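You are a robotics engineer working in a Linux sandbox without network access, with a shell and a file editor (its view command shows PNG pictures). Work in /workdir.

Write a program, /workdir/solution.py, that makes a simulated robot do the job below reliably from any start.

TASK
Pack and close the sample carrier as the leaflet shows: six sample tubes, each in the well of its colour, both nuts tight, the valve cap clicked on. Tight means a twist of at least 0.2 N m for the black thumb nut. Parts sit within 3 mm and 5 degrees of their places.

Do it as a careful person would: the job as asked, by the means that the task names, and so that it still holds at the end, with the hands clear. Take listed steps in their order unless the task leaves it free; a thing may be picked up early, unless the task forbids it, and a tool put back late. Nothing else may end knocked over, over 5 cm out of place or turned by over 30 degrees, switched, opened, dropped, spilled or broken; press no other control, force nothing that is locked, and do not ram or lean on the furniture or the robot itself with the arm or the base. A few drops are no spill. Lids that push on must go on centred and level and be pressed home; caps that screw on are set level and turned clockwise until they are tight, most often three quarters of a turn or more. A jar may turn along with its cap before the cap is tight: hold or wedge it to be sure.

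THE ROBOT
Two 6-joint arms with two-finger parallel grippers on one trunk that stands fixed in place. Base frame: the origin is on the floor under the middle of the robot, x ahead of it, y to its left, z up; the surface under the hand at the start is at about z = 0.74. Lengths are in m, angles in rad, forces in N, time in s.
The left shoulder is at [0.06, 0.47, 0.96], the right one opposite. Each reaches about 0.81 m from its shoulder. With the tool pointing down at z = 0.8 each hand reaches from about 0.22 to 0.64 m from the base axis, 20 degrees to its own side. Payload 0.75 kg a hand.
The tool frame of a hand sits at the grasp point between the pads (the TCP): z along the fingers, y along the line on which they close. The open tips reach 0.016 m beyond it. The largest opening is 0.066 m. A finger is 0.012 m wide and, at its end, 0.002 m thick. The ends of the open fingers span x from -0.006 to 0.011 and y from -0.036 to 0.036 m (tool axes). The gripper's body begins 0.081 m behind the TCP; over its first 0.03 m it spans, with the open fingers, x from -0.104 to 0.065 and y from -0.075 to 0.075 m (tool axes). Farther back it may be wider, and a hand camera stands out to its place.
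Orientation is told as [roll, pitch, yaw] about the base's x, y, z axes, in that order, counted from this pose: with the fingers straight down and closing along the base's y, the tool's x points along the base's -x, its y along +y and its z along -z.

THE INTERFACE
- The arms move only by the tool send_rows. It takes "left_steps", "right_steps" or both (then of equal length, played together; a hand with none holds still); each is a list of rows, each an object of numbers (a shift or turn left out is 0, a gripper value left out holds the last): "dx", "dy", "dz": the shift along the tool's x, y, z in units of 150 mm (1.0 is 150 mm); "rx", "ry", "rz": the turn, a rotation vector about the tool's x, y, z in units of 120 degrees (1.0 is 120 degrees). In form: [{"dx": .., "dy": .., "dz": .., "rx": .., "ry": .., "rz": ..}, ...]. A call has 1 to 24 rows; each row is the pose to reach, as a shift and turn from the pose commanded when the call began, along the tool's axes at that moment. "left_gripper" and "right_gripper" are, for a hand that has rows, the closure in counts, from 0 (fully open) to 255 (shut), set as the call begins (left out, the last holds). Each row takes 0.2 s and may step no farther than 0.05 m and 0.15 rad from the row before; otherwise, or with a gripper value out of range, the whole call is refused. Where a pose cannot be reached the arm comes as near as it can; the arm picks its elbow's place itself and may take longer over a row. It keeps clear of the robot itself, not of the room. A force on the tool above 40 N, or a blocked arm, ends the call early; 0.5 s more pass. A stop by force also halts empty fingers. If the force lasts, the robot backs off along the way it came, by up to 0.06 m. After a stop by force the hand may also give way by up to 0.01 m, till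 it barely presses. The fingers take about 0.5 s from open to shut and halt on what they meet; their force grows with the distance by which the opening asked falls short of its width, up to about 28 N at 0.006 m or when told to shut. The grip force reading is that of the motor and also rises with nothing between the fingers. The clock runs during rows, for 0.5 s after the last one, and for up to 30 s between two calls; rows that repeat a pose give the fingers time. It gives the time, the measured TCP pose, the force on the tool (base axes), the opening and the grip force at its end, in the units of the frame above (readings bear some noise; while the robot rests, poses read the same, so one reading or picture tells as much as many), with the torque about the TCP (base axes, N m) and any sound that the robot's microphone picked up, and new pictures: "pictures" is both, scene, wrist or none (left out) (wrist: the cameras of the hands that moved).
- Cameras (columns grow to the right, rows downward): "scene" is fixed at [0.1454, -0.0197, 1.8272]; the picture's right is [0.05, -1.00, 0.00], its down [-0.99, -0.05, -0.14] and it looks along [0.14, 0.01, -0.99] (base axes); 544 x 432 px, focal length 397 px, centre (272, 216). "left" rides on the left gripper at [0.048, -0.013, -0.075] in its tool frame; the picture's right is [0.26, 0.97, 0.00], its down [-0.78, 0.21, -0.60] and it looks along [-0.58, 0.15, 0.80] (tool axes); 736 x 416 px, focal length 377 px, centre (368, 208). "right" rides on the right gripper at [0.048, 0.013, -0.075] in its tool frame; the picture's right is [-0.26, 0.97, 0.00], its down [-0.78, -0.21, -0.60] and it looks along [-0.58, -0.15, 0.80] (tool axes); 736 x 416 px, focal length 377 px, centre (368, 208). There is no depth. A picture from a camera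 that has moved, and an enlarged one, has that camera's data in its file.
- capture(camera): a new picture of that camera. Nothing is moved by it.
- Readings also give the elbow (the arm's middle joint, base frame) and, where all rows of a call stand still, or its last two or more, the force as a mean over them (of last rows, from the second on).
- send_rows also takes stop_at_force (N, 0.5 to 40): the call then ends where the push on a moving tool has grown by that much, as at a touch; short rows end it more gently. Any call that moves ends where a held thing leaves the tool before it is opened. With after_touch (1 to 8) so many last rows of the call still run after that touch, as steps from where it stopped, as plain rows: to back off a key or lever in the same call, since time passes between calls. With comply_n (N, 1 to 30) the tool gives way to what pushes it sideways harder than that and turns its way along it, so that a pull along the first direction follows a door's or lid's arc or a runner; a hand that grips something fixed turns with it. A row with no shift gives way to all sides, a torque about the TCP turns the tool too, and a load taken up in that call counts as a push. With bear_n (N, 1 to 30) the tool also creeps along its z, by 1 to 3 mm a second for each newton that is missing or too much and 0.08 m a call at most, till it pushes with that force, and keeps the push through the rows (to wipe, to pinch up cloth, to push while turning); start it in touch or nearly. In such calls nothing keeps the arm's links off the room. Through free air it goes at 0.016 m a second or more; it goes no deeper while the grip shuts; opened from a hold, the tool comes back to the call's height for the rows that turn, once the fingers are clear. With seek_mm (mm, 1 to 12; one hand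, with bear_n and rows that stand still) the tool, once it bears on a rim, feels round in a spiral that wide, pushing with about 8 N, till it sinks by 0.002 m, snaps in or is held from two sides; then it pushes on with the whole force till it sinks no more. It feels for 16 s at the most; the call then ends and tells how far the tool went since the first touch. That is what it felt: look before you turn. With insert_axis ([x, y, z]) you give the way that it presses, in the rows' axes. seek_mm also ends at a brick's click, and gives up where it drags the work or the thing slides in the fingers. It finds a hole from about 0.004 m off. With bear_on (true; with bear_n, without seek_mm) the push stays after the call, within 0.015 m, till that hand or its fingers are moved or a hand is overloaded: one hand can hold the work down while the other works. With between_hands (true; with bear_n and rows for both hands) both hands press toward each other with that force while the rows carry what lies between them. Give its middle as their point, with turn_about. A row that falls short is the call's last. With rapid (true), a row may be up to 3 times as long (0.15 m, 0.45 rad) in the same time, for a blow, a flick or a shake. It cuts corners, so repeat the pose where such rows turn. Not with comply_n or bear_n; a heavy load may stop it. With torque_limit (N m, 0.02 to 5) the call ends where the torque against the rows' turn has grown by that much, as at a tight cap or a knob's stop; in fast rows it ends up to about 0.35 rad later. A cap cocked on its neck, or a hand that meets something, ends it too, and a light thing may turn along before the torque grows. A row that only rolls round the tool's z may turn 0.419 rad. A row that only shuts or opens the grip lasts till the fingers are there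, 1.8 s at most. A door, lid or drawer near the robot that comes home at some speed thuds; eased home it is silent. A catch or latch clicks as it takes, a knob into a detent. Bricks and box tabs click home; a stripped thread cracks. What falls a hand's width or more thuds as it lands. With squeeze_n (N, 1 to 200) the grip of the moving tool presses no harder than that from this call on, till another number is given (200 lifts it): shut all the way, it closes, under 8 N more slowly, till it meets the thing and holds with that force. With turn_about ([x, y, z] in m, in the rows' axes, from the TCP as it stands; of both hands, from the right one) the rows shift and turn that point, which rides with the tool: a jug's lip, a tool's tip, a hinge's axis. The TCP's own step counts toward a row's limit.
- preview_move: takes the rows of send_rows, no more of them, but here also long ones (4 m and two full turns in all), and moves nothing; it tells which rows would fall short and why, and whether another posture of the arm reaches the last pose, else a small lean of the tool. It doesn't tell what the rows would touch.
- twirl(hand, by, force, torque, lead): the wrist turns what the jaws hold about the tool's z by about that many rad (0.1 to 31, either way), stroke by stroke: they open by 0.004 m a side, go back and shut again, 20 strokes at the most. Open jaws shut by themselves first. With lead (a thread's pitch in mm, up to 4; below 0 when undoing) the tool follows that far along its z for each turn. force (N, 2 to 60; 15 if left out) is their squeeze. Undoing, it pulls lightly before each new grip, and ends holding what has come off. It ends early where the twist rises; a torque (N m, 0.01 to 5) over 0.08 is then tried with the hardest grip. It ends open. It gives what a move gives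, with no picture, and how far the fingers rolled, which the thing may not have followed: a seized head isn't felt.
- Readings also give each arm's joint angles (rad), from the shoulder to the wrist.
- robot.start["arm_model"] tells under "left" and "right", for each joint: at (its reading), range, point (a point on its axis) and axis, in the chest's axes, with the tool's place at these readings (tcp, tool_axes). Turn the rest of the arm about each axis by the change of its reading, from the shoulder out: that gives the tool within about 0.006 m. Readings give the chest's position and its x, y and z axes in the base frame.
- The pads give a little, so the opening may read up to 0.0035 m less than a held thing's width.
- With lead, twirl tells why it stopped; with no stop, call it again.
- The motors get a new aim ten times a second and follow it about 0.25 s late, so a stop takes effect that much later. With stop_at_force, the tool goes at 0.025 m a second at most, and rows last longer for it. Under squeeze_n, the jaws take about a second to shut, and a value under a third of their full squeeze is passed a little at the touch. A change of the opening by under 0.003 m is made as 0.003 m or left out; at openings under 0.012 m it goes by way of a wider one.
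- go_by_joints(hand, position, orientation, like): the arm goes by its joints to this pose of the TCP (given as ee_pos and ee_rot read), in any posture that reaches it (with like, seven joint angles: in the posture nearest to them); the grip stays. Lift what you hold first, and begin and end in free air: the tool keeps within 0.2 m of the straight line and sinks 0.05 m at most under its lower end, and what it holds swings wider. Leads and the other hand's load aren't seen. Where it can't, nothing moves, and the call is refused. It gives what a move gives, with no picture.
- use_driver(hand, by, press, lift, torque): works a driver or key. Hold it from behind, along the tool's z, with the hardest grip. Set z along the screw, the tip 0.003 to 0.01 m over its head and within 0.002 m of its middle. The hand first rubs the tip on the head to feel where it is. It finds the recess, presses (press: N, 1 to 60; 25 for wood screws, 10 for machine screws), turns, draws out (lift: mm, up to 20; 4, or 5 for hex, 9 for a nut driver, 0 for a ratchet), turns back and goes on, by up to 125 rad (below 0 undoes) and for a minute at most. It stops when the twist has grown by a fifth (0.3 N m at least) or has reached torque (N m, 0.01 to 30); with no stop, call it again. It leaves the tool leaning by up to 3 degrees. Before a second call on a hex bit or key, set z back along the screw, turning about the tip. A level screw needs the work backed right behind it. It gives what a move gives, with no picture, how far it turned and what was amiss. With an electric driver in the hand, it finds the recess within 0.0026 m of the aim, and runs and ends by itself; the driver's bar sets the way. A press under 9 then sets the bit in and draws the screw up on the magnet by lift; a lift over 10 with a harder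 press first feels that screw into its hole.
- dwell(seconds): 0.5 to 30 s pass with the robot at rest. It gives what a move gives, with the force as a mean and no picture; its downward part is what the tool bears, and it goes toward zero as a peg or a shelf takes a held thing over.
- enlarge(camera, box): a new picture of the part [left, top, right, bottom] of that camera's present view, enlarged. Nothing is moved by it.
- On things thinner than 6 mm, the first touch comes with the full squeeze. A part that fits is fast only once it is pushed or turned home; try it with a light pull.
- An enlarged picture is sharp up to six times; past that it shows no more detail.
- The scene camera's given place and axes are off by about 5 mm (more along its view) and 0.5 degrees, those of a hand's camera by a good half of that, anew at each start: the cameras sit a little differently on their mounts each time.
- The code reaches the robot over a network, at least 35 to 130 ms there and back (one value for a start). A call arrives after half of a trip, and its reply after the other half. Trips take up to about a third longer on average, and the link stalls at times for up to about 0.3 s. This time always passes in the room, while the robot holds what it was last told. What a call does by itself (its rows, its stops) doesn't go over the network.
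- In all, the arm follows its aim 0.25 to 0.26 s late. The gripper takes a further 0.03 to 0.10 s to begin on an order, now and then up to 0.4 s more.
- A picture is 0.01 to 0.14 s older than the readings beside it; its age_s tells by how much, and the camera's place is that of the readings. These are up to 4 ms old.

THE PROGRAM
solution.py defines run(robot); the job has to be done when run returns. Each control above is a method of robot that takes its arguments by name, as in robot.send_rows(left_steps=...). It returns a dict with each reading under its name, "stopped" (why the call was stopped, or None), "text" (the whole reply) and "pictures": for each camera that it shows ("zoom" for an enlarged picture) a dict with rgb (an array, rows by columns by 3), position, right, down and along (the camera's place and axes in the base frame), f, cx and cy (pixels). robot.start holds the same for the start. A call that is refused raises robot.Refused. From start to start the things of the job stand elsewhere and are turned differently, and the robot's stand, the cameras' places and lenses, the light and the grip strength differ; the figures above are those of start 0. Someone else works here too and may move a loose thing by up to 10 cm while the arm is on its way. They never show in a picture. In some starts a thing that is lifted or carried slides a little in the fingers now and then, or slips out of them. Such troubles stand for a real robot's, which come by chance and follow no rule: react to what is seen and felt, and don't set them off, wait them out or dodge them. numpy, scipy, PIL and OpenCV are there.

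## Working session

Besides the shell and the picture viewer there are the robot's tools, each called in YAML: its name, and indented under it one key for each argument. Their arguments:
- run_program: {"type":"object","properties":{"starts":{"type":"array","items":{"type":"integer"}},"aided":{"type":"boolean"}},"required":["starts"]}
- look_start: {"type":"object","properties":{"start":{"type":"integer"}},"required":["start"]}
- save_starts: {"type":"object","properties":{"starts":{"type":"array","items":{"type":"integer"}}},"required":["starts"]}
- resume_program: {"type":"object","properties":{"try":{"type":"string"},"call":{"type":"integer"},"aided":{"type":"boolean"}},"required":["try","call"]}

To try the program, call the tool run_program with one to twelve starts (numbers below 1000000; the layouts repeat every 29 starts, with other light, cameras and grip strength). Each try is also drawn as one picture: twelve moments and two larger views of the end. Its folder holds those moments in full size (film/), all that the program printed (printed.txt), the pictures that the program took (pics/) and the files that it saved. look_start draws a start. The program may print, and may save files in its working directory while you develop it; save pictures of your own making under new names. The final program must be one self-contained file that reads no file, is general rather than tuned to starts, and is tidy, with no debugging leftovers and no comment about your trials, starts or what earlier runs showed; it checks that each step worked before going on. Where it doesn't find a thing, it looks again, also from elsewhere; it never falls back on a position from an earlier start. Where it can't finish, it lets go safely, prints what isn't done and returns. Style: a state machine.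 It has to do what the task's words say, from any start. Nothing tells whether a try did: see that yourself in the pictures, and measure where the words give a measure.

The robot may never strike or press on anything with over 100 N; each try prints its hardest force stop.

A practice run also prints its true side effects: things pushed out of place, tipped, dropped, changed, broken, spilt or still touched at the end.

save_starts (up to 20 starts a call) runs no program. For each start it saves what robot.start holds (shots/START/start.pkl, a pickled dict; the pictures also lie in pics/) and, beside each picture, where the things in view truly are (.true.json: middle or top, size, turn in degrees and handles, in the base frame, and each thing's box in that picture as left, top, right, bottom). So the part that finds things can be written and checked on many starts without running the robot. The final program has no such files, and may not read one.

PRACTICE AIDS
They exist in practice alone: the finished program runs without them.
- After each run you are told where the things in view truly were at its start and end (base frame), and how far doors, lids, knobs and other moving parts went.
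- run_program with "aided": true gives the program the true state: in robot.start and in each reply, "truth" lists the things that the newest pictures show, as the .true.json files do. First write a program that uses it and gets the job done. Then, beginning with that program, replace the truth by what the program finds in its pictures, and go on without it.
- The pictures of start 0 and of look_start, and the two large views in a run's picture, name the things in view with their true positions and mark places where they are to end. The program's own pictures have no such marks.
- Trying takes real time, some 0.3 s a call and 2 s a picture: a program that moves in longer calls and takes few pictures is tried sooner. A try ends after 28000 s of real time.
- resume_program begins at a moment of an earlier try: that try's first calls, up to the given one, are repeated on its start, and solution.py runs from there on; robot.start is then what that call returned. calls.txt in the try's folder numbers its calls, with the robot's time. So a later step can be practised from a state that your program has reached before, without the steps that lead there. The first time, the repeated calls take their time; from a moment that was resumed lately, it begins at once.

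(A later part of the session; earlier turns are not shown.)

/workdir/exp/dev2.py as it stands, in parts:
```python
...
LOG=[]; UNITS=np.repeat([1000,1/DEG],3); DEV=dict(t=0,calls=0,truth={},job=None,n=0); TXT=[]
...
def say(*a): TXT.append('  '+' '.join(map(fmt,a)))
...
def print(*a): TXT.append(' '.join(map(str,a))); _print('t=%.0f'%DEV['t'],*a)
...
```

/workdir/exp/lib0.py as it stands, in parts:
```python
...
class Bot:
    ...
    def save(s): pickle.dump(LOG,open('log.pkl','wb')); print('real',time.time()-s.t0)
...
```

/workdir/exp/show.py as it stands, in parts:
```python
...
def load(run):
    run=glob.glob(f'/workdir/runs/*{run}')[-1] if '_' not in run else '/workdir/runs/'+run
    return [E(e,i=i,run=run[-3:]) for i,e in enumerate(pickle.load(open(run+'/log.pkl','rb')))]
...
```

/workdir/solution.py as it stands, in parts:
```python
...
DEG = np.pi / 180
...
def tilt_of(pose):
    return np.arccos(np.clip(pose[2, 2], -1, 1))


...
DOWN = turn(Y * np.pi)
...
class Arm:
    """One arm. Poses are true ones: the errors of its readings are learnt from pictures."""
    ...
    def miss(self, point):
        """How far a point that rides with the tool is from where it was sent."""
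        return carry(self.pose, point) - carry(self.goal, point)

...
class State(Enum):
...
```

run_program:
  starts: [267,268,269,270,271,272,273,274,275,276,277,278]

```text
start 267: the program ran to its end; ended at 2055 s after 1017 calls; force stops 0; side effects: none; picture: runs/038_start267/film.png
truly, at the start (base frame, m): carrier base middle [0.407, 0.098, 0.759], turned 159.0 degrees; gasket ring middle [0.237, 0.374, 0.753], turned -86.0 degrees; desiccant cartridge middle [0.197, 0.169, 0.782], turned -12.0 degrees; keeper disc middle [0.29, -0.075, 0.75], turned -90.0 degrees; carrier bell middle [0.444, 0.484, 0.801], turned -94.0 degrees; green sample tube middle [0.19, -0.032, 0.771], turned 121.0 degrees; blue sample tube middle [0.52, -0.109, 0.771], turned -92.0 degrees; orange sample tube middle [0.528, -0.044, 0.771], turned 131.0 degrees; black thumb nut middle [0.41, 0.289, 0.747], turned 107.0 degrees; black thumb nut middle [0.497, 0.264, 0.747], turned -92.0 degrees; valve cap middle [0.207, 0.096, 0.748], turned 135.0 degrees; sample holder middle [0.435, -0.115, 0.749], turned -90.0 degrees; purple sample tube middle [0.409, -0.181, 0.775], turned -61.0 degrees; sample carrier leaflet middle [0.68, 0.07, 0.873], turned -86.0 degrees; gasket rest middle [0.237, 0.374, 0.745], turned -86.0 degrees
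truly, at the end (base frame, m): carrier base middle [0.408, 0.098, 0.759], turned 167.0 degrees; gasket ring middle [0.408, 0.097, 0.758], turned -136.0 degrees; desiccant cartridge middle [0.408, 0.098, 0.799], turned -55.0 degrees; keeper disc middle [0.408, 0.098, 0.828], turned -63.0 degrees; carrier bell middle [0.408, 0.098, 0.821], turned 166.0 degrees; red sample tube middle [0.374, 0.088, 0.788], turned -93.0 degrees; yellow sample tube middle [0.399, 0.064, 0.788], turned -26.0 degrees; green sample tube middle [0.433, 0.074, 0.788], turned -160.0 degrees; black thumb nut middle [0.316, 0.12, 0.776], turned 89.0 degrees; black thumb nut middle [0.501, 0.076, 0.776], turned 7.0 degrees; valve cap middle [0.408, 0.098, 0.879], turned 96.0 degrees; gasket rest middle [0.234, 0.374, 0.745], turned -85.0 degrees; purple sample tube middle [0.409, -0.181, 0.775], turned -61.0 degrees
The carrier is packed and closed.

start 268: the program ran to its end; ended at 1594 s after 773 calls; force stops 0; side effects: none; picture: runs/038_start268/film.png
truly, at the start (base frame, m): carrier base middle [0.455, 0.162, 0.759], turned -91.0 degrees; gasket ring middle [0.304, 0.369, 0.753], turned -72.0 degrees; desiccant cartridge middle [0.314, 0.045, 0.782], turned 43.0 degrees; keeper disc middle [0.329, -0.078, 0.75], turned 10.0 degrees; carrier bell middle [0.502, 0.465, 0.801], turned -72.0 degrees; red sample tube middle [0.267, 0.141, 0.771], turned 61.0 degrees; yellow sample tube middle [0.568, -0.262, 0.771], turned 41.0 degrees; green sample tube middle [0.581, -0.105, 0.771], turned 173.0 degrees; blue sample tube middle [0.553, 0.012, 0.771], turned 2.0 degrees; white sample tube middle [0.323, -0.169, 0.771], turned -4.0 degrees; orange sample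 tube middle [0.586, 0.146, 0.771], turned 177.0 degrees; black thumb nut middle [0.586, 0.209, 0.747], turned 39.0 degrees; black thumb nut middle [0.319, 0.181, 0.747], turned 170.0 degrees; valve cap middle [0.248, 0.205, 0.748], turned 6.0 degrees; purple sample tube middle [0.459, -0.181, 0.775], turned -61.0 degrees; gasket rest middle [0.304, 0.369, 0.745], turned -72.0 degrees
truly, at the end (base frame, m): carrier base middle [0.454, 0.163, 0.759], turned -90.0 degrees; gasket ring middle [0.454, 0.163, 0.758], turned -60.0 degrees; desiccant cartridge middle [0.454, 0.163, 0.799], turned 74.0 degrees; keeper disc middle [0.454, 0.162, 0.829], turned 30.0 degrees; carrier bell middle [0.454, 0.162, 0.822], turned -90.0 degrees; green sample tube middle [0.472, 0.193, 0.788], turned -95.0 degrees; blue sample tube middle [0.437, 0.193, 0.788], turned -27.0 degrees; white sample tube middle [0.419, 0.163, 0.788], turned -33.0 degrees; orange sample tube middle [0.436, 0.133, 0.788], turned 170.0 degrees; black thumb nut middle [0.454, 0.068, 0.776], turned 8.0 degrees; black thumb nut middle [0.454, 0.258, 0.776], turned -145.0 degrees; valve cap middle [0.454, 0.162, 0.879], turned 5.0 degrees; gasket rest middle [0.305, 0.371, 0.745], turned -72.0 degrees; purple sample tube middle [0.459, -0.181, 0.775], turned -61.0 degrees
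Setback in SEAT: stopped in row 10 (left hand): the held thing left the tool; the commanded pose is now the measured one
The carrier is packed and closed.

start 269: the program ran to its end; ended at 1579 s after 817 calls; force stops 0; side effects: none; picture: runs/038_start269/film.png
truly, at the start (base frame, m): carrier base middle [0.446, 0.071, 0.759], turned -88.0 degrees; gasket ring middle [0.313, 0.284, 0.753], turned -74.0 degrees; desiccant cartridge middle [0.38, -0.249, 0.782], turned 60.0 degrees; keeper disc middle [0.284, -0.182, 0.75], turned 29.0 degrees; carrier bell middle [0.494, 0.366, 0.801], turned -104.0 degrees; red sample tube middle [0.667, -0.228, 0.771], turned 50.0 degrees; yellow sample tube middle [0.653, -0.143, 0.771], turned -39.0 degrees; green sample tube middle [0.557, 0.194, 0.771], turned -172.0 degrees; blue sample tube middle [0.559, -0.335, 0.771], turned -61.0 degrees; white sample tube middle [0.585, 0.053, 0.771], turned -156.0 degrees; orange sample tube middle [0.553, -0.142, 0.771], turned 123.0 degrees; black thumb nut middle [0.331, 0.076, 0.747], turned -97.0 degrees; black thumb nut middle [0.312, 0.176, 0.747], turned -107.0 degrees; valve cap middle [0.286, 0.035, 0.748], turned -48.0 degrees; purple sample tube middle [0.459, -0.231, 0.775], turned -61.0 degrees; sample holder middle [0.485, -0.165, 0.749], turned -90.0 degrees
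truly, at the end (base frame, m): carrier base middle [0.442, 0.07, 0.759], turned -86.0 degrees; gasket ring middle [0.442, 0.07, 0.758], turned -87.0 degrees; desiccant cartridge middle [0.442, 0.07, 0.799], turned 121.0 degrees; keeper disc middle [0.442, 0.07, 0.828], turned 60.0 degrees; carrier bell middle [0.443, 0.07, 0.822], turned -86.0 degrees; green sample tube middle [0.458, 0.101, 0.788], turned 179.0 degrees; blue sample tube middle [0.423, 0.099, 0.788], turned 20.0 degrees; white sample tube middle [0.407, 0.068, 0.788], turned -134.0 degrees; black thumb nut middle [0.448, -0.025, 0.776], turned 133.0 degrees; black thumb nut middle [0.436, 0.165, 0.776], turned 39.0 degrees; valve cap middle [0.442, 0.07, 0.879], turned -38.0 degrees; gasket rest middle [0.313, 0.286, 0.745], turned -74.0 degrees; purple sample tube middle [0.459, -0.231, 0.775], turned -61.0 degrees
Setback in PICK: the first nut is not where it was seen
The carrier is packed and closed.

start 270: the program ran to its end; ended at 1542 s after 805 calls; force stops 0; side effects: none; picture: runs/038_start270/film.png
truly, at the start (base frame, m): carrier base middle [0.588, 0.157, 0.759], turned -90.0 degrees; gasket ring middle [0.438, 0.472, 0.753], turned -101.0 degrees; desiccant cartridge middle [0.63, -0.013, 0.782], turned 140.0 degrees; keeper disc middle [0.335, -0.064, 0.75], turned -82.0 degrees; carrier bell middle [0.654, 0.555, 0.801], turned 47.0 degrees; red sample tube middle [0.445, -0.156, 0.771], turned -110.0 degrees; yellow sample tube middle [0.41, 0.066, 0.771], turned -89.0 degrees; green sample tube middle [0.573, -0.217, 0.771], turned 114.0 degrees; blue sample tube middle [0.298, 0.118, 0.771], turned 158.0 degrees; white sample tube middle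 [0.35, 0.104, 0.771], turned -163.0 degrees; orange sample tube middle [0.441, 0.12, 0.771], turned -170.0 degrees; black thumb nut middle [0.469, 0.355, 0.747], turned -101.0 degrees; black thumb nut middle [0.317, 0.245, 0.747], turned -101.0 degrees; valve cap middle [0.53, 0.33, 0.748], turned 85.0 degrees; gasket rest middle [0.438, 0.472, 0.745], turned -101.0 degrees; purple sample tube middle [0.509, -0.131, 0.775], turned -61.0 degrees
truly, at the end (base frame, m): carrier base middle [0.447, 0.23, 0.759], turned -35.0 degrees; gasket ring middle [0.447, 0.229, 0.758], turned -32.0 degrees; desiccant cartridge middle [0.447, 0.229, 0.799], turned -105.0 degrees; keeper disc middle [0.447, 0.23, 0.828], turned 3.0 degrees; carrier bell middle [0.447, 0.229, 0.822], turned 145.0 degrees; yellow sample tube middle [0.467, 0.258, 0.788], turned -46.0 degrees; green sample tube middle [0.432, 0.261, 0.788], turned -112.0 degrees; blue sample tube middle [0.412, 0.232, 0.788], turned -127.0 degrees; black thumb nut middle [0.525, 0.175, 0.776], turned 66.0 degrees; black thumb nut middle [0.369, 0.284, 0.776], turned -24.0 degrees; valve cap middle [0.447, 0.229, 0.879], turned 73.0 degrees; gasket rest middle [0.436, 0.472, 0.745], turned -101.0 degrees
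Setback in PICK: the first nut is not where it was seen
The carrier is packed and closed.

start 271: the program ran to its end; ended at 1637 s after 824 calls; force stops 0; side effects: none; picture: runs/038_start271/film.png
truly, at the start (base frame, m): carrier base middle [0.461, 0.262, 0.759], turned -94.0 degrees; gasket ring middle [0.328, 0.465, 0.753], turned -90.0 degrees; desiccant cartridge middle [0.404, 0.05, 0.782], turned -19.0 degrees; keeper disc middle [0.289, 0.116, 0.75], turned -47.0 degrees; carrier bell middle [0.507, 0.594, 0.801], turned -82.0 degrees; red sample tube middle [0.636, -0.095, 0.771], turned -166.0 degrees; yellow sample tube middle [0.356, -0.084, 0.771], turned 74.0 degrees; green sample tube middle [0.542, 0.444, 0.771], turned -82.0 degrees; blue sample tube middle [0.355, 0.265, 0.771], turned -88.0 degrees; white sample tube middle [0.488, -0.117, 0.771], turned -139.0 degrees; orange sample tube middle [0.587, 0.059, 0.771], turned 6.0 degrees; black thumb nut middle [0.294, 0.32, 0.747], turned -128.0 degrees; black thumb nut middle [0.589, 0.199, 0.747], turned -120.0 degrees; valve cap middle [0.391, 0.097, 0.748], turned 25.0 degrees; gasket rest middle [0.328, 0.465, 0.745], turned -90.0 degrees; purple sample tube middle [0.459, -0.031, 0.775], turned -61.0 degrees
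truly, at the end (base frame, m): carrier base middle [0.462, 0.263, 0.759], turned -92.0 degrees; gasket ring middle [0.462, 0.263, 0.758], turned -101.0 degrees; desiccant cartridge middle [0.462, 0.263, 0.799], turned 12.0 degrees; keeper disc middle [0.462, 0.263, 0.829], turned -15.0 degrees; carrier bell middle [0.462, 0.263, 0.821], turned -92.0 degrees; red sample tube middle [0.478, 0.232, 0.788], turned -145.0 degrees; green sample tube middle [0.48, 0.293, 0.788], turned -100.0 degrees; blue sample tube middle [0.445, 0.294, 0.788], turned -77.0 degrees; white sample tube middle [0.427, 0.264, 0.788], turned -138.0 degrees; orange sample tube middle [0.444, 0.234, 0.788], turned -23.0 degrees; black thumb nut middle [0.464, 0.358, 0.776], turned 5.0 degrees; black thumb nut middle [0.459, 0.168, 0.776], turned -165.0 degrees; valve cap middle [0.462, 0.263, 0.879], turned 45.0 degrees; gasket rest middle [0.326, 0.466, 0.745], turned -91.0 degrees
Setback in SHIFT: the second nut is not where it was seen
The carrier is packed and closed.

start 272: the program ran to its end; ended at 1588 s after 851 calls; force stops 0; side effects: none; picture: runs/038_start272/film.png
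truly, at the start (base frame, m): carrier base middle [0.496, 0.062, 0.759], turned -89.0 degrees; gasket ring middle [0.342, 0.298, 0.753], turned -88.0 degrees; desiccant cartridge middle [0.313, -0.064, 0.782], turned 88.0 degrees; keeper disc middle [0.338, -0.219, 0.75], turned 104.0 degrees; carrier bell middle [0.634, 0.362, 0.801], turned -16.0 degrees; red sample tube middle [0.686, -0.244, 0.771], turned 44.0 degrees; yellow sample tube middle [0.396, -0.095, 0.771], turned -172.0 degrees; green sample tube middle [0.434, -0.152, 0.771], turned 34.0 degrees; blue sample tube middle [0.531, -0.087, 0.771], turned 64.0 degrees; white sample tube middle [0.651, -0.147, 0.771], turned -74.0 degrees; orange sample tube middle [0.446, -0.22, 0.771], turned -178.0 degrees; black thumb nut middle [0.31, 0.185, 0.747], turned -57.0 degrees; black thumb nut middle [0.338, 0.132, 0.747], turned -135.0 degrees; valve cap middle [0.358, 0.067, 0.748], turned 90.0 degrees; purple sample tube middle [0.509, -0.281, 0.775], turned -61.0 degrees; sample holder middle [0.535, -0.215, 0.749], turned -90.0 degrees
truly, at the end (base frame, m): carrier base middle [0.493, 0.062, 0.759], turned -87.0 degrees; gasket ring middle [0.493, 0.061, 0.758], turned -57.0 degrees; keeper disc middle [0.493, 0.062, 0.828], turned 133.0 degrees; carrier bell middle [0.493, 0.061, 0.822], turned -87.0 degrees; red sample tube middle [0.511, 0.033, 0.788], turned 79.0 degrees; yellow sample tube middle [0.528, 0.063, 0.788], turned 170.0 degrees; green sample tube middle [0.509, 0.093, 0.788], turned 106.0 degrees; white sample tube middle [0.458, 0.06, 0.788], turned 10.0 degrees; orange sample tube middle [0.476, 0.031, 0.788], turned -121.0 degrees; black thumb nut middle [0.488, 0.157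, 0.776], turned 10.0 degrees; black thumb nut middle [0.498, -0.033, 0.776], turned 42.0 degrees; valve cap middle [0.493, 0.061, 0.879], turned 80.0 degrees; gasket rest middle [0.34, 0.301, 0.745], turned -89.0 degrees; purple sample tube middle [0.509, -0.281, 0.775], turned -61.0 degrees
Setback in PICK: the keeper is not where it was seen
Setback in PICK: stopped in row 5 (left hand): the held thing left the tool; the commanded pose is now the measured one
The carrier is packed and closed.

start 273: the program ran to its end; ended at 1954 s after 984 calls; force stops 0; side effects: none; picture: runs/038_start273/film.png
truly, at the start (base frame, m): carrier base middle [0.509, 0.16, 0.759], turned 98.0 degrees; gasket ring middle [0.378, 0.443, 0.753], turned -91.0 degrees; desiccant cartridge middle [0.412, -0.004, 0.782], turned -97.0 degrees; keeper disc middle [0.38, -0.1, 0.75], turned -90.0 degrees; carrier bell middle [0.525, 0.437, 0.801], turned 92.0 degrees; red sample tube middle [0.293, 0.022, 0.771], turned 114.0 degrees; yellow sample tube middle [0.459, -0.139, 0.771], turned -173.0 degrees; green sample tube middle [0.625, 0.011, 0.771], turned -96.0 degrees; blue sample tube middle [0.672, -0.156, 0.771], turned -145.0 degrees; white sample tube middle [0.352, -0.197, 0.771], turned 44.0 degrees; orange sample tube middle [0.413, -0.227, 0.771], turned -7.0 degrees; black thumb nut middle [0.363, 0.112, 0.747], turned -141.0 degrees; black thumb nut middle [0.635, 0.235, 0.747], turned -12.0 degrees; valve cap middle [0.294, -0.055, 0.748], turned -123.0 degrees; purple sample tube middle [0.509, -0.181, 0.775], turned -61.0 degrees; sample holder middle [0.535, -0.115, 0.749], turned -90.0 degrees
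truly, at the end (base frame, m): carrier base middle [0.51, 0.16, 0.759], turned 103.0 degrees; gasket ring middle [0.51, 0.16, 0.758], turned -179.0 degrees; desiccant cartridge middle [0.51, 0.16, 0.799], turned -67.0 degrees; keeper disc middle [0.51, 0.16, 0.828], turned -35.0 degrees; carrier bell middle [0.511, 0.16, 0.821], turned 103.0 degrees; red sample tube middle [0.486, 0.186, 0.788], turned 149.0 degrees; yellow sample tube middle [0.476, 0.153, 0.788], turned -179.0 degrees; white sample tube middle [0.544, 0.168, 0.788], turned 48.0 degrees; orange sample tube middle [0.52, 0.194, 0.788], turned 57.0 degrees; black thumb nut middle [0.489, 0.253, 0.776], turned -150.0 degrees; black thumb nut middle [0.531, 0.068, 0.776], turned -57.0 degrees; valve cap middle [0.511, 0.16, 0.879], turned -87.0 degrees; gasket rest middle [0.376, 0.444, 0.745], turned -89.0 degrees
Setback in PRESS_GASKET: the left arm did not get where it was sent
Setback in PRESS_GASKET: the left arm did not get where it was sent
The carrier is packed and closed.

start 274: the program ran to its end; ended at 1473 s after 759 calls; force stops 0; side effects: none; picture: runs/038_start274/film.png
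truly, at the start (base frame, m): carrier base middle [0.45, 0.14, 0.759], turned -90.0 degrees; gasket ring middle [0.318, 0.385, 0.753], turned -91.0 degrees; desiccant cartridge middle [0.331, 0.082, 0.782], turned 95.0 degrees; keeper disc middle [0.316, -0.115, 0.75], turned -123.0 degrees; carrier bell middle [0.515, 0.487, 0.801], turned -177.0 degrees; red sample tube middle [0.633, -0.215, 0.771], turned -90.0 degrees; green sample tube middle [0.318, 0.001, 0.771], turned 163.0 degrees; blue sample tube middle [0.573, 0.143, 0.771], turned 8.0 degrees; white sample tube middle [0.579, 0.039, 0.771], turned 43.0 degrees; orange sample tube middle [0.588, -0.02, 0.771], turned -24.0 degrees; black thumb nut middle [0.32, 0.147, 0.747], turned -118.0 degrees; black thumb nut middle [0.459, 0.334, 0.747], turned -119.0 degrees; valve cap middle [0.52, 0.305, 0.748], turned 40.0 degrees; purple sample tube middle [0.459, -0.181, 0.775], turned -61.0 degrees; sample holder middle [0.485, -0.115, 0.749], turned -90.0 degrees; gasket rest middle [0.318, 0.385, 0.745], turned -91.0 degrees
truly, at the end (base frame, m): carrier base middle [0.439, 0.136, 0.759], turned -86.0 degrees; desiccant cartridge middle [0.439, 0.136, 0.799], turned 124.0 degrees; keeper disc middle [0.439, 0.136, 0.828], turned -119.0 degrees; carrier bell middle [0.439, 0.136, 0.821], turned 94.0 degrees; blue sample tube middle [0.419, 0.165, 0.788], turned 18.0 degrees; white sample tube middle [0.404, 0.134, 0.788], turned 157.0 degrees; black thumb nut middle [0.433, 0.231, 0.776], turned -99.0 degrees; black thumb nut middle [0.445, 0.041, 0.776], turned 44.0 degrees; valve cap middle [0.439, 0.136, 0.879], turned 21.0 degrees; gasket rest middle [0.317, 0.386, 0.745], turned -93.0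 degrees; purple sample tube middle [0.459, -0.181, 0.775], turned -61.0 degrees
The carrier is packed and closed.

start 275: the program ran to its end; ended at 1798 s after 841 calls; force stops 0; side effects: none; picture: runs/038_start275/film.png
truly, at the start (base frame, m): carrier base middle [0.49, 0.261, 0.759], turned -75.0 degrees; gasket ring middle [0.338, 0.48, 0.753], turned -92.0 degrees; desiccant cartridge middle [0.619, 0.032, 0.782], turned 159.0 degrees; keeper disc middle [0.384, 0.02, 0.75], turned -85.0 degrees; carrier bell middle [0.595, 0.611, 0.801], turned -147.0 degrees; red sample tube middle [0.66, -0.102, 0.771], turned 78.0 degrees; yellow sample tube middle [0.351, 0.177, 0.771], turned 115.0 degrees; green sample tube middle [0.523, -0.156, 0.771], turned 123.0 degrees; blue sample tube middle [0.371, -0.07, 0.771], turned 126.0 degrees; white sample tube middle [0.583, -0.158, 0.771], turned 16.0 degrees; orange sample tube middle [0.663, -0.035, 0.771], turned -108.0 degrees; black thumb nut middle [0.304, 0.243, 0.747], turned -175.0 degrees; black thumb nut middle [0.313, 0.105, 0.747], turned 45.0 degrees; valve cap middle [0.418, -0.126, 0.748], turned -12.0 degrees; purple sample tube middle [0.509, -0.081, 0.775], turned -61.0 degrees; sample holder middle [0.535, -0.015, 0.749], turned -90.0 degrees
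truly, at the end (base frame, m): carrier base middle [0.488, 0.262, 0.759], turned -75.0 degrees; gasket ring middle [0.488, 0.262, 0.758], turned -129.0 degrees; desiccant cartridge middle [0.487, 0.262, 0.799], turned -82.0 degrees; keeper disc middle [0.488, 0.261, 0.828], turned -62.0 degrees; carrier bell middle [0.488, 0.262, 0.822], turned 105.0 degrees; red sample tube middle [0.512, 0.237, 0.788], turned -19.0 degrees; white sample tube middle [0.453, 0.253, 0.788], turned 115.0 degrees; orange sample tube middle [0.479, 0.228, 0.788], turned 30.0 degrees; black thumb nut middle [0.512, 0.17, 0.776], turned -95.0 degrees; valve cap middle [0.488, 0.262, 0.879], turned 40.0 degrees; gasket rest middle [0.331, 0.477, 0.745], turned -99.0 degrees
The carrier is packed and closed.

start 276: the program ran to its end; ended at 1588 s after 790 calls; force stops 0; side effects: none; picture: runs/038_start276/film.png
truly, at the start (base frame, m): carrier base middle [0.55, 0.14, 0.759], turned -90.0 degrees; gasket ring middle [0.411, 0.418, 0.753], turned -101.0 degrees; desiccant cartridge middle [0.684, 0.062, 0.782], turned -16.0 degrees; keeper disc middle [0.389, -0.209, 0.75], turned -155.0 degrees; carrier bell middle [0.589, 0.453, 0.801], turned -88.0 degrees; red sample tube middle [0.489, -0.068, 0.771], turned -168.0 degrees; yellow sample tube middle [0.365, 0.161, 0.771], turned -126.0 degrees; green sample tube middle [0.677, 0.141, 0.771], turned 17.0 degrees; blue sample tube middle [0.42, -0.047, 0.771], turned -3.0 degrees; white sample tube middle [0.494, -0.128, 0.771], turned 44.0 degrees; orange sample tube middle [0.558, -0.254, 0.771], turned 33.0 degrees; black thumb nut middle [0.436, 0.076, 0.747], turned -100.0 degrees; black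 thumb nut middle [0.389, 0.222, 0.747], turned 18.0 degrees; valve cap middle [0.334, -0.089, 0.748], turned -158.0 degrees; gasket rest middle [0.411, 0.418, 0.745], turned -101.0 degrees; purple sample tube middle [0.559, -0.181, 0.775], turned -61.0 degrees
truly, at the end (base frame, m): carrier base middle [0.572, 0.343, 0.759], turned -101.0 degrees; gasket ring middle [0.572, 0.343, 0.758], turned -166.0 degrees; desiccant cartridge middle [0.572, 0.343, 0.799], turned -109.0 degrees; keeper disc middle [0.572, 0.343, 0.828], turned -134.0 degrees; carrier bell middle [0.573, 0.343, 0.822], turned -101.0 degrees; red sample tube middle [0.584, 0.31, 0.788], turned -138.0 degrees; yellow sample tube middle [0.607, 0.337, 0.788], turned 179.0 degrees; green sample tube middle [0.594, 0.37, 0.788], turned 35.0 degrees; blue sample tube middle [0.56, 0.376, 0.788], turned 6.0 degrees; white sample tube middle [0.537, 0.349, 0.788], turned 135.0 degrees; orange sample tube middle [0.549, 0.316, 0.788], turned 79.0 degrees; black thumb nut middle [0.555, 0.25, 0.776], turned -122.0 degrees; black thumb nut middle [0.589, 0.437, 0.776], turned 74.0 degrees; valve cap middle [0.572, 0.342, 0.879], turned -117.0 degrees; gasket rest middle [0.41, 0.418, 0.745], turned -101.0 degrees
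The carrier is packed and closed.

start 277: the program ran to its end; ended at 1701 s after 896 calls; force stops 0; side effects: none; picture: runs/038_start277/film.png
truly, at the start (base frame, m): carrier base middle [0.45, 0.14, 0.759], turned -90.0 degrees; gasket ring middle [0.299, 0.358, 0.753], turned -88.0 degrees; desiccant cartridge middle [0.59, 0.085, 0.782], turned 149.0 degrees; keeper disc middle [0.294, 0.112, 0.75], turned 173.0 degrees; carrier bell middle [0.482, 0.432, 0.801], turned -95.0 degrees; red sample tube middle [0.326, -0.085, 0.771], turned 76.0 degrees; yellow sample tube middle [0.63, -0.084, 0.771], turned 76.0 degrees; green sample tube middle [0.303, -0.017, 0.771], turned 175.0 degrees; blue sample tube middle [0.565, -0.035, 0.771], turned 93.0 degrees; white sample tube middle [0.629, -0.173, 0.771], turned 29.0 degrees; orange sample tube middle [0.534, -0.248, 0.771], turned 35.0 degrees; black thumb nut middle [0.294, 0.207, 0.747], turned -161.0 degrees; black thumb nut middle [0.581, 0.139, 0.747], turned -73.0 degrees; valve cap middle [0.342, 0.269, 0.748], turned -119.0 degrees; purple sample tube middle [0.459, -0.181, 0.775], turned -61.0 degrees; sample holder middle [0.485, -0.115, 0.749], turned -90.0 degrees
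truly, at the end (base frame, m): carrier base middle [0.442, 0.138, 0.759], turned -87.0 degrees; gasket ring middle [0.443, 0.138, 0.758], turned -132.0 degrees; desiccant cartridge middle [0.443, 0.137, 0.799], turned 170.0 degrees; keeper disc middle [0.442, 0.137, 0.828], turned -163.0 degrees; carrier bell middle [0.443, 0.138, 0.821], turned -87.0 degrees; green sample tube middle [0.458, 0.169, 0.788], turned -133.0 degrees; blue sample tube middle [0.423, 0.167, 0.788], turned 166.0 degrees; black thumb nut middle [0.438, 0.232, 0.776], turned -111.0 degrees; black thumb nut middle [0.447, 0.043, 0.776], turned 72.0 degrees; valve cap middle [0.443, 0.138, 0.879], turned -77.0 degrees; gasket rest middle [0.296, 0.359, 0.745], turned -87.0 degrees
Setback in PICK: the first nut is not where it was seen
The carrier is packed and closed.

start 278: the program ran to its end; ended at 1571 s after 835 calls; force stops 0; side effects: none; picture: runs/038_start278/film.png
truly, at the start (base frame, m): carrier base middle [0.5, 0.09, 0.759], turned -90.0 degrees; gasket ring middle [0.38, 0.389, 0.753], turned -77.0 degrees; desiccant cartridge middle [0.311, -0.117, 0.782], turned 102.0 degrees; keeper disc middle [0.389, -0.205, 0.75], turned -175.0 degrees; carrier bell middle [0.542, 0.348, 0.801], turned 87.0 degrees; red sample tube middle [0.711, -0.116, 0.771], turned 107.0 degrees; yellow sample tube middle [0.342, -0.032, 0.771], turned 55.0 degrees; green sample tube middle [0.332, 0.032, 0.771], turned 154.0 degrees; blue sample tube middle [0.665, -0.213, 0.771], turned 154.0 degrees; white sample tube middle [0.371, 0.088, 0.771], turned 5.0 degrees; orange sample tube middle [0.658, -0.124, 0.771], turned 36.0 degrees; black thumb nut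 middle [0.387, 0.28, 0.747], turned 2.0 degrees; black thumb nut middle [0.625, 0.2, 0.747], turned 116.0 degrees; valve cap middle [0.441, -0.071, 0.748], turned -40.0 degrees; purple sample tube middle [0.509, -0.231, 0.775], turned -61.0 degrees; sample holder middle [0.535, -0.165, 0.749], turned -90.0 degrees
truly, at the end (base frame, m): carrier base middle [0.499, 0.09, 0.759], turned -88.0 degrees; gasket ring middle [0.498, 0.09, 0.758], turned -78.0 degrees; keeper disc middle [0.498, 0.089, 0.828], turned -133.0 degrees; carrier bell middle [0.499, 0.089, 0.822], turned 91.0 degrees; red sample tube middle [0.516, 0.06, 0.788], turned 104.0 degrees; yellow sample tube middle [0.533, 0.091, 0.788], turned 57.0 degrees; green sample tube middle [0.515, 0.121, 0.788], turned 175.0 degrees; white sample tube middle [0.463, 0.089, 0.788], turned 17.0 degrees; orange sample tube middle [0.481, 0.059, 0.788], turned -30.0 degrees; black thumb nut middle [0.496, 0.185, 0.776], turned 107.0 degrees; black thumb nut middle [0.501, -0.005, 0.776], turned -14.0 degrees; valve cap middle [0.499, 0.089, 0.879], turned -31.0 degrees; gasket rest middle [0.377, 0.389, 0.745], turned -78.0 degrees; purple sample tube middle [0.509, -0.231, 0.775], turned -61.0 degrees
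The carrier is packed and closed.
```

```bash
cd /workdir; cp solution.py final_038.py; cp -r src src_038; python3 - <<'EOF'
from PIL import Image, ImageDraw
import glob
M=Image.new('RGB',(1800,1350))
for k,d in enumerate(sorted(glob.glob('runs/038_*'))):
    f=sorted(glob.glob(d+'/film/*.png'))[-1]; i=Image.open(f).convert('RGB')
    if k==0: print(i.size)
    w,h=i.size; i=i.crop((int(w*.15),int(h*.1),int(w*.85),int(h*.92))).resize((450,450),Image.LANCZOS); ImageDraw.Draw(i).text((5,5),d[-3:],fill=(255,0,0)); M.paste(i,(k%4*450,k//4*450))
M.save('v/a.png')
EOF
awk '$2>130 && $2<520' runs/038_start273/calls.txt | awk '{printf "%s:%d:%s ", $1,$2,substr($4,1,1)}' | head -c 2500; head -3 runs/038_start273/calls.txt; grep -c . runs/038_start273/calls.txt; grep -v -E "^[0-9]+ [0-9.]+ s [a-z_]+$" runs/038_start273/calls.txt | head
```

```text
(640, 400)
77:132:s 78:132:e 79:133:s 80:133:e 81:135:s 82:135:e 83:136:s 84:136:e 85:137:s 86:138:e 87:139:s 88:139:e 89:140:s 90:140:e 91:142:s 92:142:e 93:146:s 94:151:s 95:156:s 96:156:s 97:158:s 98:159:s 99:159:e 100:160:s 101:162:s 102:163:s 103:163:e 104:165:s 105:167:s 106:169:s 107:170:s 108:172:s 109:175:s 110:177:s 111:177:e 112:177:e 113:179:s 114:181:s 115:183:s 116:184:s 117:185:s 118:187:s 119:192:s 120:193:s 121:194:s 122:196:s 123:196:e 124:197:s 125:200:s 126:202:s 127:204:s 128:206:s 129:207:s 130:208:s 131:209:s 132:213:s 133:213:e 134:218:s 135:218:s 136:223:s 137:224:s 138:228:s 139:229:s 140:229:e 141:232:s 142:234:s 143:235:s 144:235:e 145:236:s 146:238:s 147:241:s 148:242:s 149:244:s 150:245:s 151:246:s 152:246:e 153:246:e 154:248:s 155:250:s 156:251:s 157:253:s 158:255:s 159:257:s 160:258:s 161:259:s 162:261:s 163:266:s 164:267:s 165:268:s 166:270:s 167:271:s 168:272:g 169:276:s 170:276:s 171:279:s 172:279:e 173:280:s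 174:281:e 175:282:s 176:282:e 177:283:s 178:283:e 179:285:s 180:285:e 181:286:s 182:286:e 183:288:s 184:288:e 185:289:s 186:289:e 187:293:s 188:294:s 189:297:s 190:297:e 191:299:s 192:299:e 193:300:s 194:300:e 195:302:s 196:302:e 197:303:s 198:303:e 199:305:s 200:305:e 201:306:s 202:306:e 203:307:s 204:307:e 205:312:s 206:319:s 207:324:s 208:324:s 209:328:s 210:328:e 211:332:s 212:333:s 213:334:s 214:334:e 215:336:s 216:338:s 217:340:s 218:341:s 219:343:s 220:344:s 221:344:e 222:344:e 223:346:s 224:348:s 225:349:s 226:351:s 227:353:s 228:355:s 229:356:s 230:358:s 231:359:s 232:364:s 233:365:s 234:366:s 235:368:s 236:369:s 237:370:g 238:374:s 239:374:s 240:377:s 241:377:e 242:378:s 243:378:e 244:380:s 245:380:e 246:381:s 247:381:e 248:383:s 249:383:e 250:384:s 251:384:e 252:386:s 253:386:e 254:387:s 255:387:e 256:391:s 257:392:s 258:395:s 259:395:e 260:397:s 261:397:e 262:398:s 263:398:e 264:400:s 265:400:e 266:401:s 267:401:e 268:403:s 269:403:e 270:404:s 271:404:e 272:405:s 273:405:e 274:410:s 275:417:s 276:422:s 277:422:s 278:426:s 279:426:e 280:430:s 281:431:s 282:432:s 283:433:e 284:434:s 285:436:s 286:438:s 287:439:s 288:442:s 289:443:s 290:443:e 291:443:e 292:445:s 293:447:s 294:448:s 295:450:s 296:454:s 297:456:s 298:457:s 299:459:s 300:459:e 301:472:s 302:473:s 303:477:s 304:477:e 305:478:s 306:481:s 307:482:s 308:482:e 309:483:s 310:485:s 311:487:s 312:489:s 313:490:s 314:494:s 315:495:s 316:495:e 317:497:s 318:498:s 319:500:s 320:501:s 321:510:s 322:515:s 323:516:s 1 2.0 s go_by_joints
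2 3.8 s go_by_joints
3 4.5 s send_rows
984
```

View /workdir/v/a.png

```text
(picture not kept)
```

View /workdir/runs/038_start273/film.png

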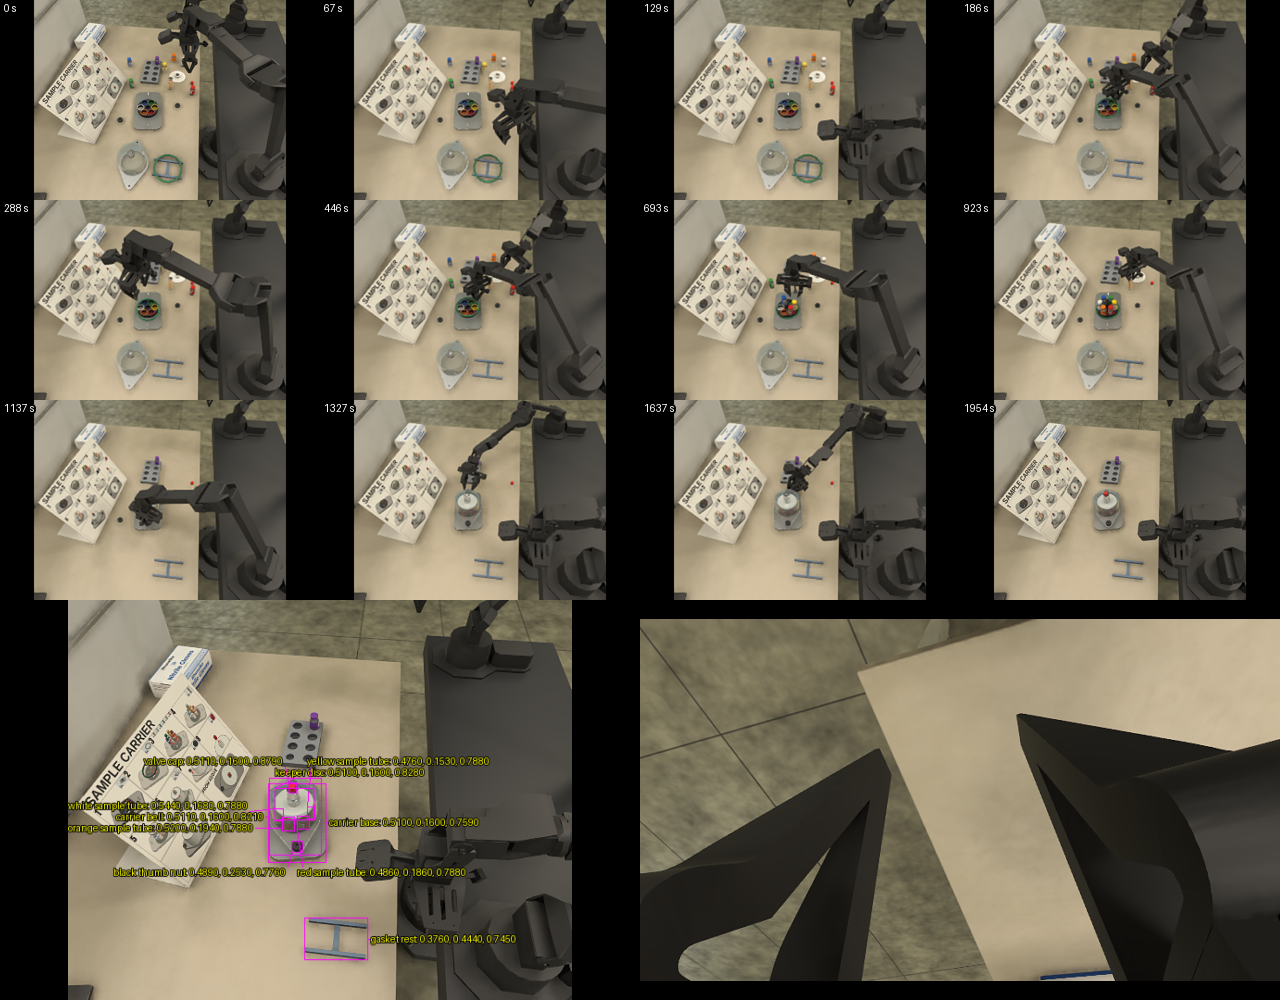

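```bash
cd /workdir; cmp solution.py final_038.py && echo same; python3 - <<'EOF'
import glob,json
from PIL import Image, ImageDraw
d='runs/038_start273'
calls=[l.split() for l in open(d+'/calls.txt')]
en=[c for c in calls if c[3]=='enlarge']
pics=sorted(glob.glob(d+'/pics/*_zoom.png'),key=lambda f:int(f.split('/')[-1].split('_')[0]))
print(len(en),len(pics))
want=[111,112,123,133,140,144,152,153,210,221,222,290,291,300,304]
sel=[(c,p) for c,p in zip(en,pics) if int(c[0]) in want]
M=Image.new('RGB',(1800,4*254))
for k,(c,p) in enumerate(sel):
    i=Image.open(p).resize((450,254)); ImageDraw.Draw(i).text((5,5),'call '+c[0],fill=(255,0,0)); M.paste(i,(k%4*450,k//4*254))
    j=json.load(open(p[:-3]+'json')); print(c[0],j['position'],j['along'],j['right'])
M.save('v/a.png')
EOF
grep -l "did not get where" runs/*/printed.txt
```

```text
same
161 161
111 [0.254, 0.032, 0.9728] [0.8027, 0.526, -0.2811] [-0.5032, 0.8503, 0.1543]
112 [0.422, 0.1345, 0.8728] [0.5683, -0.3061, -0.7638] [0.4541, 0.8908, -0.0191]
123 [0.3933, 0.1926, 0.9714] [0.6923, -0.3242, -0.6447] [0.3747, 0.925, -0.0627]
133 [0.395, 0.1934, 0.9697] [0.6937, -0.3254, -0.6425] [0.373, 0.9255, -0.0659]
140 [0.4381, 0.1917, 0.9508] [0.6197, -0.3431, -0.7059] [0.4509, 0.8918, -0.0375]
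144 [0.4213, 0.1536, 0.8742] [0.6635, -0.3842, -0.642] [0.4497, 0.8905, -0.0682]
152 [0.2548, 0.0337, 0.9739] [0.8033, 0.5239, -0.2834] [-0.5022, 0.8516, 0.1507]
153 [0.3968, 0.1294, 0.9441] [0.7713, -0.2992, -0.5617] [0.449, 0.8814, 0.147]
210 [0.4195, 0.1549, 0.9527] [0.6995, -0.0104, -0.7146] [-0.055, 0.9961, -0.0682]
221 [0.2553, 0.0325, 0.9754] [0.8015, 0.526, -0.2844] [-0.5052, 0.8501, 0.1487]
222 [0.4025, 0.1241, 0.9502] [0.7035, -0.2285, -0.6728] [0.4592, 0.8689, 0.185]
290 [0.2562, 0.0338, 0.9758] [0.8023, 0.5257, -0.2829] [-0.505, 0.8504, 0.148]
291 [0.4105, 0.1235, 0.8684] [0.6623, -0.2153, -0.7177] [0.4554, 0.8762, 0.1574]
300 [0.3941, 0.1934, 0.971] [0.6928, -0.3205, -0.6461] [0.3721, 0.9262, -0.0605]
304 [0.5353, -0.2091, 0.9823] [0.7029, 0.3863, -0.5973] [-0.4535, 0.8903, 0.0422]
runs/030_start145/printed.txt
runs/034_start238/printed.txt
runs/038_start273/printed.txt
```

View /workdir/v/a.png

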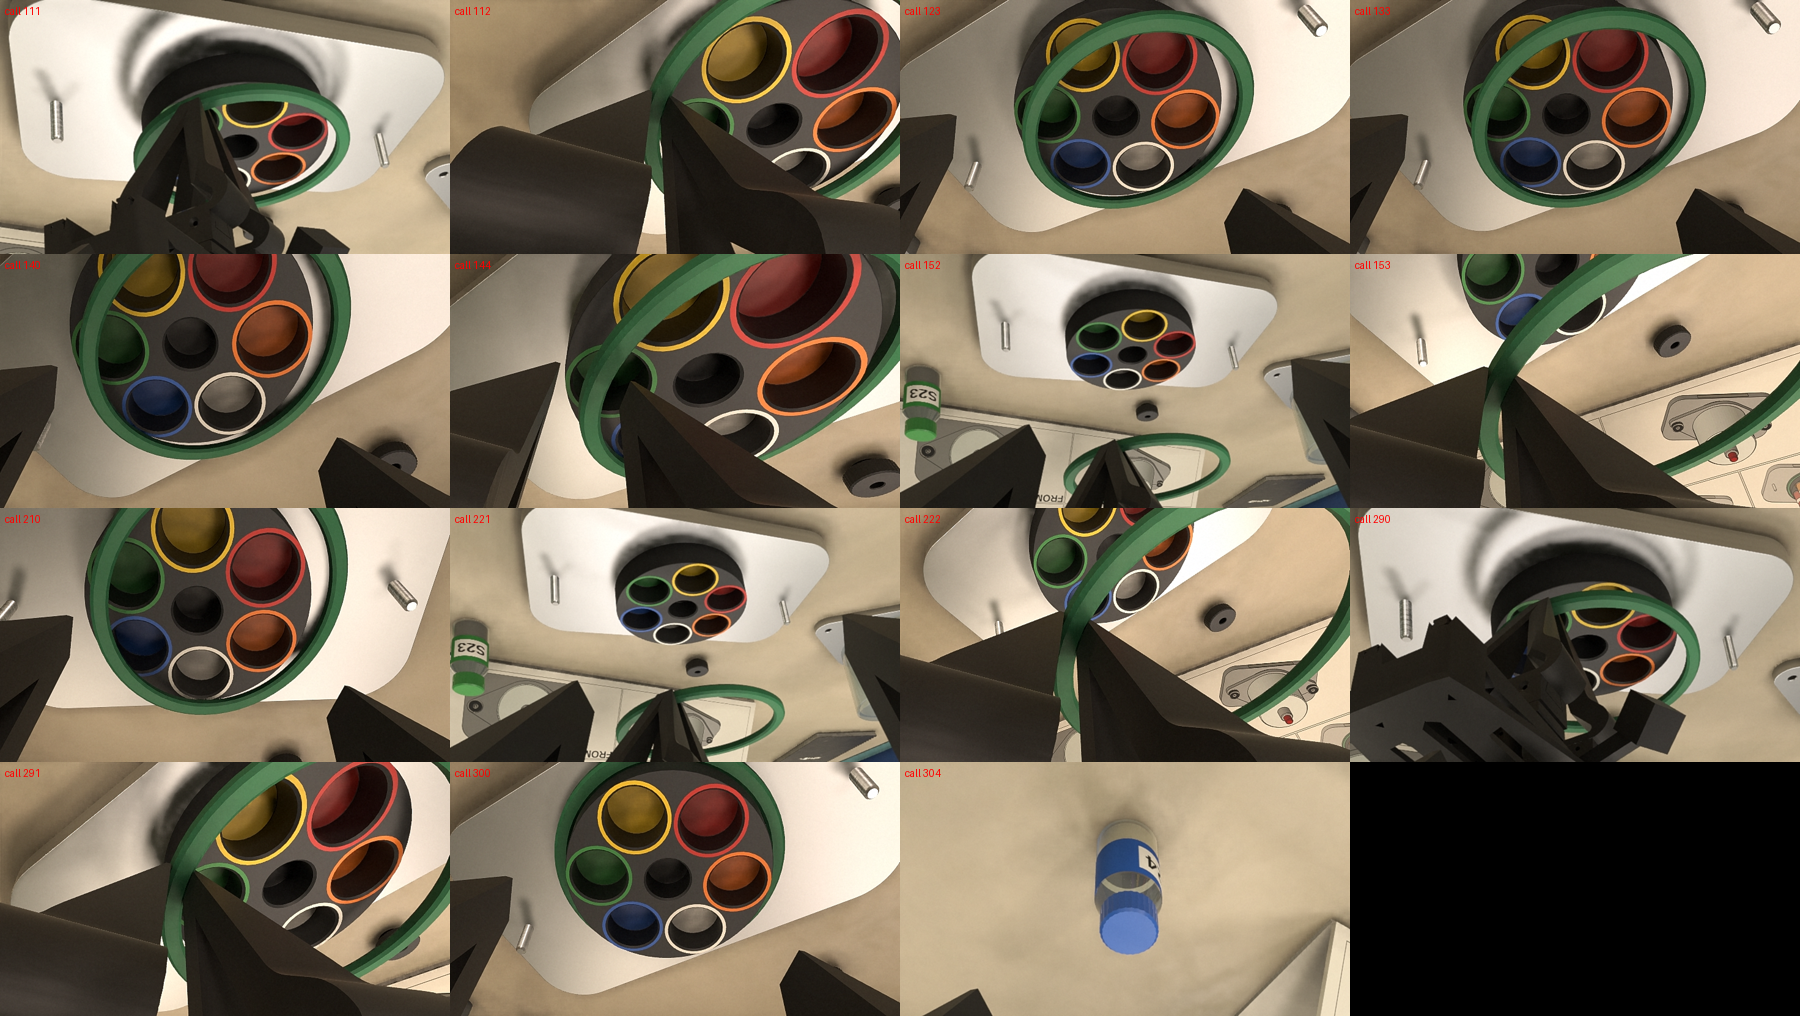

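```bash
cd /workdir; for r in 034_start238 030_start145; do echo == $r; grep -B12 -m1 "did not get where" runs/$r/trace.txt | grep -v "#" | cut -c1-120; done; cat > exp/g1.py <<'EOF'


_send=Arm.send
def send(self,aims,gap=None,**o):
    try: _send(self,aims,gap,**o)
    finally:
        m=np.linalg.norm(self.miss(0*Z))
        if DEV['job'] and DEV['job'].calibrated and DEV['job'].bench['gasket'].handled:
            say('SEND',DEV['calls'],self.side,'miss %.0f'%(m*1000),self.goal[:3,3]*1000,'lean %.0f'%(tilt_of(self.goal@DOWN)/DEG),self.q/DEG)
            if m>.015: say('TEXT',self.link.reply['text'][:900].replace('\n',' | ')); LOG.append(dict(tag='short',reply={k:v for k,v in self.link.reply.items() if k!='pictures'},goal=self.goal))
Arm.send=send
class Test(Job):
    def choose(self):
        return State.DONE if self.bench['gasket'].packed else Job0.choose(self)
Job0=Job
Job=Test
EOF
cat src/[a-i]_*.py exp/dev2.py exp/g1.py > solution.py; python3 -m py_compile solution.py
```

```text
== 034_start238
  CHECK [ 0.2  0.5  1.  -0.  -0.2 -0. ] 0.85 112
CHOOSE white tube t=367 call=229 cpu=23
  plan (True, 'left', 20, np.float64(1.9))
PICK green tube t=367 call=229 cpu=24
  locate [-0.7 -0.6  0.6] 0.63 61
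  locate [-0.5  0.1  0.5] 0.50 52
  settle 5 5.31
  gap 21.40 [ 4.4  2.6  6.2  0.3 -0.1 -0.1]
SEAT green tube t=391 call=246 cpu=24
Setback in SEAT: the left arm did not get where it was sent
== 030_start145
  locate [ 0.1 -0.2  0.1] 1.00 60
  locate [-0.2  0.2  0.2] 0.97 60
  settle 0 1.12
  gap 24.40 [ 0.9 -1.4  0.9 -0.5 -0.   0.6]
  hold [ 0.4 -0.2 -0.1 -0.5 -0.9 -0. ] 1.00 41
  put down [ 1.3 -2.7  0.3]
CHOOSE second nut t=178 call=115 cpu=14
  plan State.PICK ('left', 0) 0.92
PICK gasket t=178 call=115 cpu=14
Setback in PICK: the right arm did not get where it was sent
```

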